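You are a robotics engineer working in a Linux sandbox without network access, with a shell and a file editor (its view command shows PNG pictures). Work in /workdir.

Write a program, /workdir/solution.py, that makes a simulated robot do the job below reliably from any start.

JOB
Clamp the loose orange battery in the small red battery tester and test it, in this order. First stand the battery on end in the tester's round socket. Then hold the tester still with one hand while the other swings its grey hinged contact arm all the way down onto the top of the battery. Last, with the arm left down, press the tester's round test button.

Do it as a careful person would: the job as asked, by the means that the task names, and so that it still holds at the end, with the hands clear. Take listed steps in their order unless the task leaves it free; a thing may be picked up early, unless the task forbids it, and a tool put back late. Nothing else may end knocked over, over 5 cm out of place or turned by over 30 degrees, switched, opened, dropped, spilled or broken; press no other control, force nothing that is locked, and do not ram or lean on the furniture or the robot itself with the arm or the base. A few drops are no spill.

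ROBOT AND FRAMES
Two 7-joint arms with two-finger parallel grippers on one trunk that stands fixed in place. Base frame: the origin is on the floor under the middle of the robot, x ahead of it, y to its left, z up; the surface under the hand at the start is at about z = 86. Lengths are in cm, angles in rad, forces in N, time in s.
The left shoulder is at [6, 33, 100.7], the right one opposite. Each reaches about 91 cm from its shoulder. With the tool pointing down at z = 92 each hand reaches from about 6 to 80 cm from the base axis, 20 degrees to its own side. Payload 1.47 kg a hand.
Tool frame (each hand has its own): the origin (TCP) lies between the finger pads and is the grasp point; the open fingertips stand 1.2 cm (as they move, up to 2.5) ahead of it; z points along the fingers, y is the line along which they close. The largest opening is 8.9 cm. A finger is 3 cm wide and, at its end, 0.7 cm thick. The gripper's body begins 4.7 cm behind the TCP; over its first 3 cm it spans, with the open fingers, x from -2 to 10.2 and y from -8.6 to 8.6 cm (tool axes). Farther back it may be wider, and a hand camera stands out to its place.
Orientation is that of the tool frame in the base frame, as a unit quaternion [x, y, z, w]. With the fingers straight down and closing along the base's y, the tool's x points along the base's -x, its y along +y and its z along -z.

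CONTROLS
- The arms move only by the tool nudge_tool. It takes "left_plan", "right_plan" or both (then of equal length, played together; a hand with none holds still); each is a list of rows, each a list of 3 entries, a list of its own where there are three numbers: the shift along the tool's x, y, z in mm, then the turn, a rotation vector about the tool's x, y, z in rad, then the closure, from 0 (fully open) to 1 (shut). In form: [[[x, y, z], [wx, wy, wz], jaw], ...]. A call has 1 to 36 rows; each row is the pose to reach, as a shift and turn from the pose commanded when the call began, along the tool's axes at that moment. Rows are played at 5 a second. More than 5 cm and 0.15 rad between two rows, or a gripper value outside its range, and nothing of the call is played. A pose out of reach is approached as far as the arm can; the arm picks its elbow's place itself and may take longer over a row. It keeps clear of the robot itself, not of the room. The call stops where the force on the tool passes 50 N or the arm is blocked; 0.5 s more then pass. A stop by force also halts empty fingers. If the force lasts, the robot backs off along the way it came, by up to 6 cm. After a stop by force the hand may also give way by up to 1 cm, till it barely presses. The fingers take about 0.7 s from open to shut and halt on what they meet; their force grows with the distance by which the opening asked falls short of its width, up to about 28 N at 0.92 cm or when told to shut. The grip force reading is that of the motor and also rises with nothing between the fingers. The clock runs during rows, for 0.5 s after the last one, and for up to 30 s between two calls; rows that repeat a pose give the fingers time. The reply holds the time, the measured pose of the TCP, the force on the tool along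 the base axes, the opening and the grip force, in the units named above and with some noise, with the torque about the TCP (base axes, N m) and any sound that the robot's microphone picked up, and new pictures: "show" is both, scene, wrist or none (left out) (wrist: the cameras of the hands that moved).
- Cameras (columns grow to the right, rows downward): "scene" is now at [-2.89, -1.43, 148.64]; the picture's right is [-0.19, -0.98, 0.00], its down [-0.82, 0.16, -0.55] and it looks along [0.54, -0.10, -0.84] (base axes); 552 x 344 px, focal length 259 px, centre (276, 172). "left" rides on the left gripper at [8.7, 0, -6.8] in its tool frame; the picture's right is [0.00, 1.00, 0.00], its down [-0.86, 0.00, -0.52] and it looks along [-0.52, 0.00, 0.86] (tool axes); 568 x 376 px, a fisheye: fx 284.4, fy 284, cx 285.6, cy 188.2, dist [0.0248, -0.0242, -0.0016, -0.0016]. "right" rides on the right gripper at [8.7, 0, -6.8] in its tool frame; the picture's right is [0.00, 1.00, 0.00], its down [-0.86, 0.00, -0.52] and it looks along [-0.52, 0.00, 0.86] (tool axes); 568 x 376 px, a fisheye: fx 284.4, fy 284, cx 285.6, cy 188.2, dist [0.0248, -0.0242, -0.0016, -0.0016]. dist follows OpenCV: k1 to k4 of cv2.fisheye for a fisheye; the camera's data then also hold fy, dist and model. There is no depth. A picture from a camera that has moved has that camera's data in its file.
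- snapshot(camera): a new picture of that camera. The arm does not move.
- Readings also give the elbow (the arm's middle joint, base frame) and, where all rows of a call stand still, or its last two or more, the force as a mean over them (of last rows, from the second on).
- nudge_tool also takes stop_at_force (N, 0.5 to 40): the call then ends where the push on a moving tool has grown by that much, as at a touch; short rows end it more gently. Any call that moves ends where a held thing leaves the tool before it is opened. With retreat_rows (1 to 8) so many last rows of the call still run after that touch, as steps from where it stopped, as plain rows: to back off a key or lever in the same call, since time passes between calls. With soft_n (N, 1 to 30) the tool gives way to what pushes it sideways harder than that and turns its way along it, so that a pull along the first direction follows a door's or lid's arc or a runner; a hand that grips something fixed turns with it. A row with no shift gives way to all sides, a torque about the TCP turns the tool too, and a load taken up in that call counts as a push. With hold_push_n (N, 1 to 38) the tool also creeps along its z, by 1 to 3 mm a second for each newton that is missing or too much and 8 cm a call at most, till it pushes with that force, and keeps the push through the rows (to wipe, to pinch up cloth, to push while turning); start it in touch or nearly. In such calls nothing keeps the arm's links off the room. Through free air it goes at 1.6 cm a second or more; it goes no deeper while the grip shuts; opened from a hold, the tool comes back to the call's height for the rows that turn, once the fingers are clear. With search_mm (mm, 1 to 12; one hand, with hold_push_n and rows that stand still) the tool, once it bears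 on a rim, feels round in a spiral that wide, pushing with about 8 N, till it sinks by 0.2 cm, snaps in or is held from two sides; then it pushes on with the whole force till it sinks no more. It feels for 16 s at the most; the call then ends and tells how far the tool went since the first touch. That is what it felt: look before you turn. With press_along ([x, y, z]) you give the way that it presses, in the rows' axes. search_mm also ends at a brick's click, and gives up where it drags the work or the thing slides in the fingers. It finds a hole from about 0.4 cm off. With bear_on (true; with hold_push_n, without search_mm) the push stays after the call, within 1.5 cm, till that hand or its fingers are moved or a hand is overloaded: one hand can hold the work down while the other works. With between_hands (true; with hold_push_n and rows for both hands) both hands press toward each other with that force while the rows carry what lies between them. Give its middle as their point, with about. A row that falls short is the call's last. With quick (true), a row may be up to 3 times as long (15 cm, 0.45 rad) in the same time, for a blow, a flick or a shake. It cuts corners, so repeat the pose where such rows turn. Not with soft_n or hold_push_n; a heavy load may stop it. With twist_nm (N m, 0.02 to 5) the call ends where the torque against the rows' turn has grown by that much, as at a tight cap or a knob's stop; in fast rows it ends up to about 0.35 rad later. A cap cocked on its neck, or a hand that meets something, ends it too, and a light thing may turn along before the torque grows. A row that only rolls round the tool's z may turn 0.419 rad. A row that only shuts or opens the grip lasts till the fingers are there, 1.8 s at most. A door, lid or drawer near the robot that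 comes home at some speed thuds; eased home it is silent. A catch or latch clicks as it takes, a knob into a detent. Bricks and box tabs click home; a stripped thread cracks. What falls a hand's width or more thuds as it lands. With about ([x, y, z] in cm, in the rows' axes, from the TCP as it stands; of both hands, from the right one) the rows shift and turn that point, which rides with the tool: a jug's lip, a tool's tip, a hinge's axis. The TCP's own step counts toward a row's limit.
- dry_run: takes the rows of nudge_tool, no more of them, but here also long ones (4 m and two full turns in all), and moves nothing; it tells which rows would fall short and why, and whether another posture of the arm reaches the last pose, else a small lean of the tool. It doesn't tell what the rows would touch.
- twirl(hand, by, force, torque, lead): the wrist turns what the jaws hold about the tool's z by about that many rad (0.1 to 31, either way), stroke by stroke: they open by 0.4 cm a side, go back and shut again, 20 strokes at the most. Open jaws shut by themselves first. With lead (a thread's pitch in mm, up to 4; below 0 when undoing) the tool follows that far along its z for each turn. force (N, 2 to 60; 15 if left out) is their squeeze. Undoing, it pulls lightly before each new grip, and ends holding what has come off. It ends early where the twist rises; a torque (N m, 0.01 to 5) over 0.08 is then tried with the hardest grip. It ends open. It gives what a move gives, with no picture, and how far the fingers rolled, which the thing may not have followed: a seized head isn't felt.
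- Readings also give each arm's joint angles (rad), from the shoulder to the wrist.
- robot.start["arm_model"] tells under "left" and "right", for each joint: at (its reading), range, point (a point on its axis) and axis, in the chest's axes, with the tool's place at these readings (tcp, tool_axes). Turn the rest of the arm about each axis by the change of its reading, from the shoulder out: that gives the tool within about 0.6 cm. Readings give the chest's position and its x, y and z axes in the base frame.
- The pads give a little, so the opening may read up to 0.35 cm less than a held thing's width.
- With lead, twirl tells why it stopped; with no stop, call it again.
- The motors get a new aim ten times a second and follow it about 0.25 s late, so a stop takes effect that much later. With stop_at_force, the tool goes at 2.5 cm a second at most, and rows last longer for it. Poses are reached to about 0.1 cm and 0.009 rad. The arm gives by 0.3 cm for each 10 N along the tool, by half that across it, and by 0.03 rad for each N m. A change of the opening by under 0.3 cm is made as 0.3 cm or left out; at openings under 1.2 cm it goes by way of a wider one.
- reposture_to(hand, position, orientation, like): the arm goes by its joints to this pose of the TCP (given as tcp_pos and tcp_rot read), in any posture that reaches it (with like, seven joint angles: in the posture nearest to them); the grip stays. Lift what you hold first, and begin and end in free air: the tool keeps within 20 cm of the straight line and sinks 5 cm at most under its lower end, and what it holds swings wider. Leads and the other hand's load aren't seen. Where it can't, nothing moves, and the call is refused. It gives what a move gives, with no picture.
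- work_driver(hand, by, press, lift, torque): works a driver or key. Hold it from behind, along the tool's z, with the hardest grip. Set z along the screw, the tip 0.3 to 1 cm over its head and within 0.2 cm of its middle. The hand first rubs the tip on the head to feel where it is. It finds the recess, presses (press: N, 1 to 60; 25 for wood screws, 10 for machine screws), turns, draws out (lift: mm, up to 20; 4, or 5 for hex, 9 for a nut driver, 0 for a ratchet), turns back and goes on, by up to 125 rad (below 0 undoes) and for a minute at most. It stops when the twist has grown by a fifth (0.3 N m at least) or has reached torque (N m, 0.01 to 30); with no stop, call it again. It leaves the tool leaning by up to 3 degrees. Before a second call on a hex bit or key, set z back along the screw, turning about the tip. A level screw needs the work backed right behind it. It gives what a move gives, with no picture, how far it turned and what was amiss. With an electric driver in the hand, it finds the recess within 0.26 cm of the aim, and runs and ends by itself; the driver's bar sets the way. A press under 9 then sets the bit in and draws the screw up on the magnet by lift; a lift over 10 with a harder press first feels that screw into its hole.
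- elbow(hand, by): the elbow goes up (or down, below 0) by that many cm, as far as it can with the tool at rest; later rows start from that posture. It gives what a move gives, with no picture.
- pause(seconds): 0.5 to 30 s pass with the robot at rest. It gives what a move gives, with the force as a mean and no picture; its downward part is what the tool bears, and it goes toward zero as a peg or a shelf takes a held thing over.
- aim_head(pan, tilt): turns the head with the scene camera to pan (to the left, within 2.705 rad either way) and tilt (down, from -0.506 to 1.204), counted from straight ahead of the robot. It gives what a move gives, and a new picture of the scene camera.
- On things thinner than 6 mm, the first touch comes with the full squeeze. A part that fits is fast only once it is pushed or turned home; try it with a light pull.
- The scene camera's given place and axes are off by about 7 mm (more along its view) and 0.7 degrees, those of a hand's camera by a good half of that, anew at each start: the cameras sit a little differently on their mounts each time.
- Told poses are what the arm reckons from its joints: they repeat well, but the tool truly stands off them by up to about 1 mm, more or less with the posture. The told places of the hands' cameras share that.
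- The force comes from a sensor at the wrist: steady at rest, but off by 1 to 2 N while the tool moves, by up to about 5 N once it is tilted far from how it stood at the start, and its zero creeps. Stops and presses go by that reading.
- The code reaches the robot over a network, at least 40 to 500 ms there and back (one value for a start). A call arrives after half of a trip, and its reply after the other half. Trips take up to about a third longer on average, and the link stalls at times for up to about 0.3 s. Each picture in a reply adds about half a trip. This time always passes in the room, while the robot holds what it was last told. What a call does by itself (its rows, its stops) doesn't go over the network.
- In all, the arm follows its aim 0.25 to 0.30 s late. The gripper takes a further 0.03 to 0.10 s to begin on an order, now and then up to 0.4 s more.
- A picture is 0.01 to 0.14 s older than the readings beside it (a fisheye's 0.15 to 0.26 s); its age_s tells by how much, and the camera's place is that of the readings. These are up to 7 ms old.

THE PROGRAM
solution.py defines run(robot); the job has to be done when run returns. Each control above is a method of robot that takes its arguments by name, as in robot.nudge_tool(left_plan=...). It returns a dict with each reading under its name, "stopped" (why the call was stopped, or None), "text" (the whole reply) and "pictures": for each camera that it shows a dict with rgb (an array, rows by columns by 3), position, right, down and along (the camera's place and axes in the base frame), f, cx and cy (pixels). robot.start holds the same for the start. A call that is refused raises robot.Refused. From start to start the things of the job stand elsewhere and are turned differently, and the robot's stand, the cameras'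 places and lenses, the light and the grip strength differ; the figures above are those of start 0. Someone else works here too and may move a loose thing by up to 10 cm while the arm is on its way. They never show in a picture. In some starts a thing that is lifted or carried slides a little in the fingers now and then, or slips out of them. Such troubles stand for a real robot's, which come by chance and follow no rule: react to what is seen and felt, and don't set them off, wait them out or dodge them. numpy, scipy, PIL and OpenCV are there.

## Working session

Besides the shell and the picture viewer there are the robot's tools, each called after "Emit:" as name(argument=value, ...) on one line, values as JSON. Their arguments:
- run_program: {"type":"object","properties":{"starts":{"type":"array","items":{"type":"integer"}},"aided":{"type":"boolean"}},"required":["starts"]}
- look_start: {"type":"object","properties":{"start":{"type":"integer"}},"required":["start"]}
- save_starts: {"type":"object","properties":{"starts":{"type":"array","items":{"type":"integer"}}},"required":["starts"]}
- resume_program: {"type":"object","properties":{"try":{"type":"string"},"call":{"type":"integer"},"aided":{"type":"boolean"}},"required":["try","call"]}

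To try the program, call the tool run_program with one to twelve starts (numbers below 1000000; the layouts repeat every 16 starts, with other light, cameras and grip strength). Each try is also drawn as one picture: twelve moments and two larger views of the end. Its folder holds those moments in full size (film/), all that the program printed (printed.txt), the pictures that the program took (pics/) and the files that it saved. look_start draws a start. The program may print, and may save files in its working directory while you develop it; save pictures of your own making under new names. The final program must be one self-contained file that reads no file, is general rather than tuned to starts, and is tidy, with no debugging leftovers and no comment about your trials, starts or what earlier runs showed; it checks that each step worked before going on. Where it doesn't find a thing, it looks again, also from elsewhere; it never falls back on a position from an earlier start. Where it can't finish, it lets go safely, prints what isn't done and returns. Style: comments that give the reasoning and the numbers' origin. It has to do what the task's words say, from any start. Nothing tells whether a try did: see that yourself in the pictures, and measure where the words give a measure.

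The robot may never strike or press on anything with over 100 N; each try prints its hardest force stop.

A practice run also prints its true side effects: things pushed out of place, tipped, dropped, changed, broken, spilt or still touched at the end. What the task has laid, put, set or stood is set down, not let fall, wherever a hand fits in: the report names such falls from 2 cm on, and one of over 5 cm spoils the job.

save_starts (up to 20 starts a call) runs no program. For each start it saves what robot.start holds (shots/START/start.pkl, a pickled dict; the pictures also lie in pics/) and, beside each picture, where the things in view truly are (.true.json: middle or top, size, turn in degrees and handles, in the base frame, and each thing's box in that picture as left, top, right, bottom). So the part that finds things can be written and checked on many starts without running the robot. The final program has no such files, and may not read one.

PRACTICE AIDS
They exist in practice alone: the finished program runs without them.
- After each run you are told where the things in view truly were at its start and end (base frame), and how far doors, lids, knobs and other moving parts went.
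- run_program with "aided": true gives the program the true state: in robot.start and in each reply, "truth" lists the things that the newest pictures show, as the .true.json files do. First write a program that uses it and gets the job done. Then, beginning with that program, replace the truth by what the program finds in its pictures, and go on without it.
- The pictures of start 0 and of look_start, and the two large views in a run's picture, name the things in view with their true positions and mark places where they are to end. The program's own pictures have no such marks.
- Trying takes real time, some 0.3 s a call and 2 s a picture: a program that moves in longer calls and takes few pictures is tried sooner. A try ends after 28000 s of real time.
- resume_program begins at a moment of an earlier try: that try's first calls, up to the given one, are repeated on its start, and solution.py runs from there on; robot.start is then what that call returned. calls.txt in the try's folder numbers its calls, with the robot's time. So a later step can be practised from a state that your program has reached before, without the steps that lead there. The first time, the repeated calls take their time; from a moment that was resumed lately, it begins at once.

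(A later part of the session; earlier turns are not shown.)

```bash
cd /workdir && sed -n 1000,1463p solution.py; cmp solution.py runs/025_start28/solution.py && echo same
```

```text
def behind_lever(scene, axes, angle, gap=0.0):
    """The shut fingertips on the contact arm's back at this angle, 0.9 cm short of its end."""
    lever = scene.tester @ lever_frame(angle)
    return touching(axes, out_of(lever, [0, LEVER[0, 1] + 0.9, LEVER[1, 2] + gap]), lever[:3, 2])


def swing_options(scene):
    """The pushing hand leans away from the holding one and trails behind the contact arm."""
    options = []
    for lean, trail, low in itertools.product((-10, 0, 15, 25, 35, 45, 55), (6, 14, 22, 30),
                                              (True, False)):
        axes = scene.tester[:3, :3] @ turn(X, -trail) @ leaning(180, lean, low)
        begin = behind_lever(scene, axes, LEVER_OPEN, 1.2)
        end = behind_lever(scene, axes, LEVER_DOWN)
        # It comes from above, from clear of the holding hand, or from the robot's side.
        for shift, cost in ((0 * X, 0), (-8 * scene.tester[:3, 0], 0.5), (-8 * X, 1)):
            options.append(([raised(shifted(begin, shift), scene.bench), begin, end],
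                            cost + ((lean - 20) / 30) ** 2 + ((trail - 20) / 20) ** 2))
    return options


# ---------------------------------------------------------------- the job

class Job:
    """The steps, each of which checks its result and raises Trouble where that is amiss."""

    def __init__(self, robot):
        self.robot = robot
        self.readings = dict(robot.start)
        self.arms = {side: Arm(robot, side, self.readings) for side in SIDES}
        self.scene = Scene()
        self.joints_seen = {side: arm.read("joint angles") for side, arm in self.arms.items()}
        self.tester_lost = True
        self.planned_for = None     # the tester's pose when the present step began
        self.free_place = None      # where the battery was first picked up

    # ---- getting about

    def other(self, arm):
        return self.arms[SIDES[1 - SIDES.index(arm.side)]]

    def ways(self, arm, options):
        return arm.chain.ways(options, self.scene.bench, arm.shunned) if options else []

    def easiest(self, options, arms=None):
        """The easiest way through the options for one of these arms (else of the empty ones)."""
        arms = arms or [arm for arm in self.arms.values() if arm is not self.scene.holder]
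        return min((way for arm in arms for way in self.ways(arm, options)[:1]),
                   key=lambda way: way.cost, default=None)

    def rise(self, arm):
        goal = raised(arm.tool, self.scene.bench)
        if apart(arm.tool, goal) > 1:
            arm.follow(goal)

    def park(self, arm):
        """Takes the hand up and out to its own side, turned as suits it best."""
        self.rise(arm)
        place = [30, 46 if arm.side == "left" else -46, self.scene.bench + 32]
        if np.linalg.norm(arm.tool[:3, 3] - place) > 2:
            joints = arm.read("joint angles")
            ways = self.ways(arm, [([pose(place, leaning(heading, 0))], 0)
                                   for heading in range(0, 360, 45)])
            for way in sorted(ways, key=lambda way: way.cost + abs(way.joints - joints).sum())[:4]:
                if arm.swing_to(way.poses[0], way.joints[0]):
                    break

    def approach(self, way, paired=False):
        """Brings an arm to a way's first pose; the other makes room unless they work as a pair."""
        if way is None:
            raise Trouble("no arm can reach the work")
        arm = self.arms[way.side]
        other = self.other(arm)
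        if not paired and clearance(way.balls, other.balls[None])[0] < 8:
            self.park(other)
        self.rise(arm)
        if arm is self.scene.holder:
            self.carrier()      # a slip ends the rise early, too low for a swing
        for hindrance in (None, arm) if paired else (None, other, arm):
            if hindrance:
                self.park(hindrance)
            if arm.swing_to(way.poses[0], way.joints[0]):
                return arm
        arm.shunned.append(way.joints[-1])
        raise Trouble(f"the {arm.side} arm finds no way to its work")

    def let_go(self, arm):
        """Opens by 0.5 cm a side and draws the fingers back along themselves."""
        arm.grip(float(arm.read("finger_gap")) + 1)
        if arm is self.scene.holder:
            self.scene.release_cell()
        arm.follow(backed(arm.tool, 5), speed=5)

    def withdraw(self):
        """Takes both hands up off the work; the battery stays in the hand if it still is there."""
        for arm in self.arms.values():
            arm.shunned.append(arm.read("joint angles"))
            gripping = arm.opening == 0 and arm.read("finger_gap") > CELL_RADIUS
            if arm is self.scene.holder and not gripping:
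                self.scene.release_cell()
            elif arm is not self.scene.holder and gripping:
                self.let_go(arm)
            elif arm.opening == 0 and not gripping:
                arm.follow(backed(arm.tool, 3), speed=5)
            self.rise(arm)

    # ---- looking

    def look(self, arm):
        # The arm runs 0.3 s behind its rows and a picture is up to 0.26 s old: let it settle.
        self.readings.update(self.robot.pause(seconds=0.5))
        for side, each in self.arms.items():
            joints = each.read("joint angles")
            self.scene.posture_changed(side, np.linalg.norm(joints - self.joints_seen[side]))
            self.joints_seen[side] = joints
        return View(arm.side, self.robot.snapshot(camera=arm.side)["pictures"][arm.side])

    def go_to_look(self, way, paired=False):
        arm = self.approach(way, paired)
        arm.opening = FULL_OPENING
        arm.move(way.poses[-1])
        return arm

    def check_tester(self, arm, needed=True):
        """Looks whether the tester still stands about where this step's plan has it.

        Unless it is needed, it may also be out of this hand's view.
        """
        view = self.look(arm)
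        self.tester_lost = not self.scene.see_tester(view) and needed
        if self.tester_lost or apart(self.scene.tester, self.planned_for) > 2:
            raise Trouble("the tester isn't seen where it stood")
        return view

    def seek(self, see, near, name):
        """Looks down on a place, and then all over the bench in reach, till a thing is seen."""
        places = sorted(itertools.product((34, 56), range(-50, 51, 25)),
                        key=lambda place: np.linalg.norm(place - near[:2]))
        for place in [near[:2], *places]:
            way = self.easiest(view_options(np.r_[place, self.scene.bench], self.scene.bench,
                                            about(0, 180, 30), [(80, 0)], [(29, 0)]))
            if way and see(self.look(self.go_to_look(way))):
                return
        raise Trouble(f"{name} is nowhere to be seen", final=True)

    def find_tester(self):
        scene = self.scene
        if self.planned_for is None:
            views = [View(side, self.robot.start["pictures"][side]) for side in SIDES]
            self.tester_lost = not any([scene.see_tester(view) for view in views])
            for view in views:
                scene.see_lying_cell(view)
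        if self.tester_lost:
            self.seek(scene.see_tester, scene.tester[:3, 3], "the tester")
        self.tester_lost, self.planned_for = False, scene.tester

    def survey(self):
        """Each hand sees the tester from high and from low, which shows its camera's error."""
        scene = self.scene
        for arm in self.arms.values():
            for heading, elevation in ((-50, 80), (-130, 35)):
                way = self.easiest(view_options(
                    out_of(scene.tester, 4 * Z), scene.bench, about(scene.yaw + heading, 60, 20),
                    [(elevation, 0)], [(25, 0)]), [arm])
                if way:
                    scene.see_lying_cell(self.check_tester(self.go_to_look(way)))

    # ---- the battery off the bench

    def plan_insertion(self, arm, tool, cell):
        """The ways for this arm to the socket and for the other to watch it there, or None."""
        scene = self.scene
        places = self.ways(arm, socket_options(scene, tool, cell))
        # The carrier's own camera can't judge distance, so the other looks across it.
        sides = about(scene.yaw + 172, 20, 10) + about(scene.yaw - 12, 20, 10)
        watches = places and self.ways(self.other(arm), view_options(
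            out_of(scene.tester, SOCKET + Z), scene.bench, sides, [(25, 0), (35, 0.5)],
            [(22, 0), (26, 1), (31, 3)]))
        return cheapest(best_pairs(places[:18], watches))

    def plan_pinch(self, cell):
        """The easiest grip on a lying battery from which that arm reaches the socket, or None."""
        scene, plans = self.scene, []
        for arm, lean in itertools.product(self.arms.values(), (55, 45)):
            for pick in self.ways(arm, pinch_options(scene, cell, lean))[:1]:
                for place in self.ways(arm, socket_options(scene, pick.poses[-1], cell))[:1]:
                    plans.append((pick.cost + place.cost + (55 - lean) / 10, pick))
        for _, pick in sorted(plans, key=lambda plan: plan[0]):
            if self.plan_insertion(self.arms[pick.side], pick.poses[-1], cell):
                return pick
        return None

    def plan_laying(self, arm, tool):
        """A way to lay the held battery down, if possible where the leaning grip can take it."""
        first = None
        for cell in resting_places(self.scene, self.free_place):
            way = self.easiest(lay_options(self.scene, tool, cell), [arm])
            if way and self.plan_pinch(cell):
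                return way
            first = first or way
        return first

    def lower_to_bench(self, arm, goal, tolerance):
        """Feels for the bench round the height of this pose, and rests a millimetre over it."""
        arm.creep(shifted(goal, (tolerance + 0.3) * Z))
        height = arm.feel_down(goal, tolerance + 0.3)
        if height is None or height > tolerance:
            raise Trouble("the hand didn't meet the bench where it was seen")
        arm.follow(shifted(arm.tool, 0.1 * Z))

    def pick_up(self, way):
        """Comes down on the battery and lifts it; under the tester's height it goes by feel."""
        scene, planned, arm = self.scene, self.scene.cell, self.approach(way)
        grasp = np.linalg.inv(planned) @ way.poses[-1]
        width = 2 * CELL_HALF if round(grasp[0, 1]) else CELL_WIDTH
        room = room_beside_tester(scene, way.poses[-1], width)
        arm.opening = width + 2 * np.clip(room - 0.6, 0.4, 1.1)
        for height, go in ((12.5, arm.move), (2.5, arm.creep)):
            go(shifted(scene.cell @ grasp, height * Z))
            view = self.check_tester(arm, needed=False)
            if not scene.see_lying_cell(view) or apart(scene.cell, planned) > 1:
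                raise Trouble("the battery isn't seen where it lay")
        self.lower_to_bench(arm, scene.cell @ grasp, 0.6)
        if abs(arm.grip(0) - width) > 0.4:
            arm.grip(width + 1)
            raise Trouble("the fingers didn't close on the battery")
        scene.hold_cell(arm)
        arm.follow(shifted(arm.tool, 3 * Z), speed=5)
        self.carrier()

    def carrier(self):
        """The arm that holds the battery, if its fingers are still apart."""
        scene, arm = self.scene, self.scene.holder
        if arm is None or arm.read("finger_gap") < CELL_RADIUS:
            # Lost right over the socket it may stand in it, which pressing it home will show.
            aside = np.linalg.norm((into(scene.tester, scene.cell[:3, 3]) - SOCKET)[:2])
            raise Trouble("the battery has slipped out of the fingers",
                          go_to=Job.seat if aside < SOCKET_BORE else Job.fetch)
        return arm

    def lay_down(self):
        arm = self.carrier()
        way = self.plan_laying(arm, arm.tool)
        self.approach(way).move(shifted(way.poses[-1], 8 * Z))
        self.lower_to_bench(arm, way.poses[-1], 1.5)
        self.let_go(arm)

    def fetch(self):
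        """Ends with the battery in the leaning grip, first laying it better if it needs that."""
        scene = self.scene
        for _ in range(2):
            if scene.holder:
                self.lay_down()
            self.seek(scene.see_lying_cell, scene.cell[:3, 3], "the battery")
            if self.free_place is None:
                self.free_place = scene.cell[:3, 3]
            way = self.plan_pinch(scene.cell)
            self.pick_up(way or self.easiest(hoist_options(scene)))
            if way:
                return
        raise Trouble("the battery can't be taken in a grip that stands it up")

    # ---- the battery into the socket

    def measure_held(self):
        """Both cameras see how the battery sits in the fingers and where the socket is under it."""
        scene, arm = self.scene, self.carrier()
        if not scene.see_held_cell(self.check_tester(self.other(arm))):
            self.carrier()
            raise Trouble("the battery isn't seen between the fingers", go_to=Job.fetch)
        view = self.look(arm)
        if scene.see_tester(view):
            scene.see_held_cell(view)
        if room_beside_tester(scene, over_socket(scene, arm.tool, -SAFE_DEPTH), CELL_WIDTH) <= 0:
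            raise Trouble("the battery has slid too far in the fingers", go_to=Job.fetch)

    def depth(self):
        """How far the held battery's foot is under the socket's rim."""
        scene = self.scene
        return out_of(scene.tester, SOCKET)[2] - out_of(scene.cell, -CELL_HALF * X)[2]

    def insert(self):
        """Puts the battery's foot into the socket and pushes it in as far as the grip can."""
        scene, arm = self.scene, self.carrier()
        plan = self.plan_insertion(arm, arm.tool, scene.cell)
        if plan is None:
            raise Trouble("the socket can't be reached in this grip", go_to=Job.fetch)
        self.approach(plan[0])
        self.check_tester(self.go_to_look(plan[1], paired=True))
        # Under the contact arm's top, 8.2 cm over the rim, it goes by feel and clear of the post.
        for height, go in ((9, arm.move), (2.5, arm.creep)):
            go(shifted(over_socket(scene, self.carrier().tool, height), -scene.tester[:3, 1]))
        self.measure_held()
        # The bore is 0.1 cm wider all round than the battery, about as much as sight and arm
        # are off. Rubbing on the rim would drag the light tester, so after a miss the foot is
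        # lifted and tried anew, at spots that fill a widening disc evenly (the golden angle).
        for attempt in range(24):
            if attempt % 4 == 0:
                arm.creep(over_socket(scene, arm.tool, 0.8))
                self.measure_held()
            offset = 0.06 * np.sqrt(attempt) * turn(Z, 137.5 * attempt) @ X
            rim = shifted(over_socket(scene, arm.tool, 0), offset)
            arm.move(shifted(rim, 0.3 * Z), speed=1)
            # On the rim the arm gives by this centimetre at about 10 N, which the grip bears.
            arm.feel_down(rim, 1.0, force=11)
            self.carrier()
            if self.depth() > 0.3:
                break
            arm.follow(shifted(arm.tool, 1.4 * Z), speed=2.5)
        else:
            raise Trouble("the battery doesn't go into the socket", go_to=Job.fetch)
        # The socket is a push fit. The pads' 28 N of squeeze carry about half that as a push.
        arm.bear_down(14, 5)
        self.let_go(arm)

    def aim_at(self, spot):
        """Points a shut hand at a spot of the tester: the arm, its view and its touching pose."""
        scene = self.scene
        way = self.easiest(poke_options(scene, spot))
        arm = self.approach(way)
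        on_spot = np.linalg.inv(scene.tester) @ way.poses[-1]
        arm.opening = 0
        arm.move(backed(way.poses[-1], 9))
        view = self.check_tester(arm)
        return arm, view, scene.tester @ on_spot

    def press_home(self, arm, goal, forces):
        """Presses ever harder, and tells whether the fingertips came down to the goal's height.

        Push fits, levers and buttons take up to about 35 N, so the lists of forces end there.
        """
        for force in forces:
            arm.bear_down(force, 4)
            # The tool's told place and the bench's seen height are each off by about 0.1 cm.
            if arm.tool[2, 3] < goal[2, 3] + 0.2:
                break
        return arm.tool[2, 3] < goal[2, 3] + 0.4

    def seat(self):
        """The fingertips push the battery home, and the height of its top tells that it is."""
        arm, view, goal = self.aim_at(CELL_TOP)
        # It may still stand too high by as much as the socket is deep.
        arm.creep(shifted(goal, (SOCKET[2] - SOCKET_FLOOR + 0.3) * Z))
        if arm.feel_down(goal, 0.6) is None:
            raise Trouble("the fingertips didn't meet the battery's top",
                          go_to=None if self.scene.cell_in_socket(view) else Job.fetch)
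        if not self.press_home(arm, goal, (20, 28, 36)):
            raise Trouble("the battery doesn't go down to the socket's floor")
        arm.follow(shifted(arm.tool, Z), backed(shifted(arm.tool, Z), 7), speed=8)

    # ---- the contact arm and the button

    def plan_clamping(self):
        """The ways of the holding hand and of the pushing one."""
        scene, pairs = self.scene, []
        for arm in self.arms.values():
            # The pusher comes only once the holder is at its last pose, and leaves before it.
            holds = [way._replace(balls=way.balls[-1:])
                     for way in self.ways(arm, hold_options(scene))]
            pairs += best_pairs(holds, self.ways(self.other(arm), swing_options(scene)))
        return cheapest(pairs) or (None, None)

    def hold_tester(self, way):
        scene, arm = self.scene, self.approach(way)
        grasp = np.linalg.inv(scene.tester) @ way.poses[-1]
        thickness = np.ptp(HOUSING[:, 1])
        arm.opening = thickness + 2.2
        arm.move(backed(way.poses[-1], 5))
        self.check_tester(arm)
        arm.creep(scene.tester @ grasp)
        if abs(arm.grip(0) - thickness) > 0.4:
            raise Trouble("the fingers didn't close on the tester")
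        return arm

    def clamp(self):
        """One hand holds the housing while the other leads the contact arm round and down."""
        scene = self.scene
        hold, swing = self.plan_clamping()
        holder = self.hold_tester(hold)
        pusher = self.approach(swing, paired=True)
        axes = swing.poses[-1][:3, :3]
        pusher.opening = 0
        begin = behind_lever(scene, axes, LEVER_OPEN, 1.2)
        pusher.move(shifted(begin, 4 * Z), speed=5)
        pusher.creep(begin)
        arc = [behind_lever(scene, axes, angle) for angle in np.linspace(LEVER_OPEN, 15, 9)]
        pusher.follow(*arc, speed=2, stop_at_force=36)
        down = behind_lever(scene, axes, LEVER_DOWN)
        if pusher.feel_down(down, 0.6) is None or not self.press_home(pusher, down, (10, 22, 35)):
            raise Trouble("the contact arm wasn't felt to come down on the battery")
        scene.lever = LEVER_DOWN
        pusher.follow(shifted(pusher.tool, 2 * Z), speed=4)
        pusher.follow(swing.poses[0])
        self.park(pusher)
        self.let_go(holder)

    def check_clamped(self, view):
        if not self.scene.lever_is_down(view):
            self.scene.lever = LEVER_OPEN
            raise Trouble("the contact arm hasn't stayed down", go_to=Job.clamp)

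    def test(self):
        """Presses the button till it clicks, and sees that the contact arm is still down."""
        arm, view, goal = self.aim_at(BUTTON)
        self.check_clamped(view)
        arm.creep(shifted(goal, Z))
        if arm.feel_down(goal, 0.9) is None:
            raise Trouble("the fingertips didn't meet the test button")
        heard = self.readings["text"]
        for force in (8, 16, 26, 36):
            arm.bear_down(force, 3)
            heard += self.readings["text"]
            if "click" in heard:
                break
        arm.follow(shifted(arm.tool, 2.5 * Z), speed=4)
        arm.follow(backed(goal, 9), speed=8)
        if "click" not in heard:
            raise Trouble("the test button didn't click")
        self.check_clamped(self.check_tester(arm))

    def clear_hands(self):
        self.withdraw()
        if self.scene.holder:
            self.lay_down()
        for arm in self.arms.values():
            self.park(arm)


STEPS = {Job.survey: "find the tester",
         Job.fetch: "pick the battery up",
         Job.insert: "stand it in the socket",
         Job.seat: "push it home",
         Job.clamp: "swing the contact arm down",
         Job.test: "press the test button"}


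def run(robot):
    """Takes the steps in order; after a setback the hands withdraw and look anew."""
    job, steps = Job(robot), list(STEPS)
    done = setbacks = 0
    tidy = True
    while done < len(steps) and setbacks < 12:
        try:
            if not tidy:
                job.withdraw()
            job.find_tester()
            steps[done](job)
            done, tidy = done + 1, True
        except (Trouble, robot.Refused) as trouble:
            print(f"Trying to {STEPS[steps[done]]}: {trouble}")
            setbacks, tidy = setbacks + 1, False
            if getattr(trouble, "final", False):
                break
            if getattr(trouble, "go_to", None):
                done = steps.index(trouble.go_to)
    try:
        job.clear_hands()
    except (Trouble, robot.Refused) as trouble:
        print(f"Trying to clear the hands: {trouble}")
    if done < len(steps):
        print("Not done: " + ", ".join(STEPS[step] for step in steps[done:]))
    else:
        print("Done: the battery is clamped in the tester and tested.")
same
```

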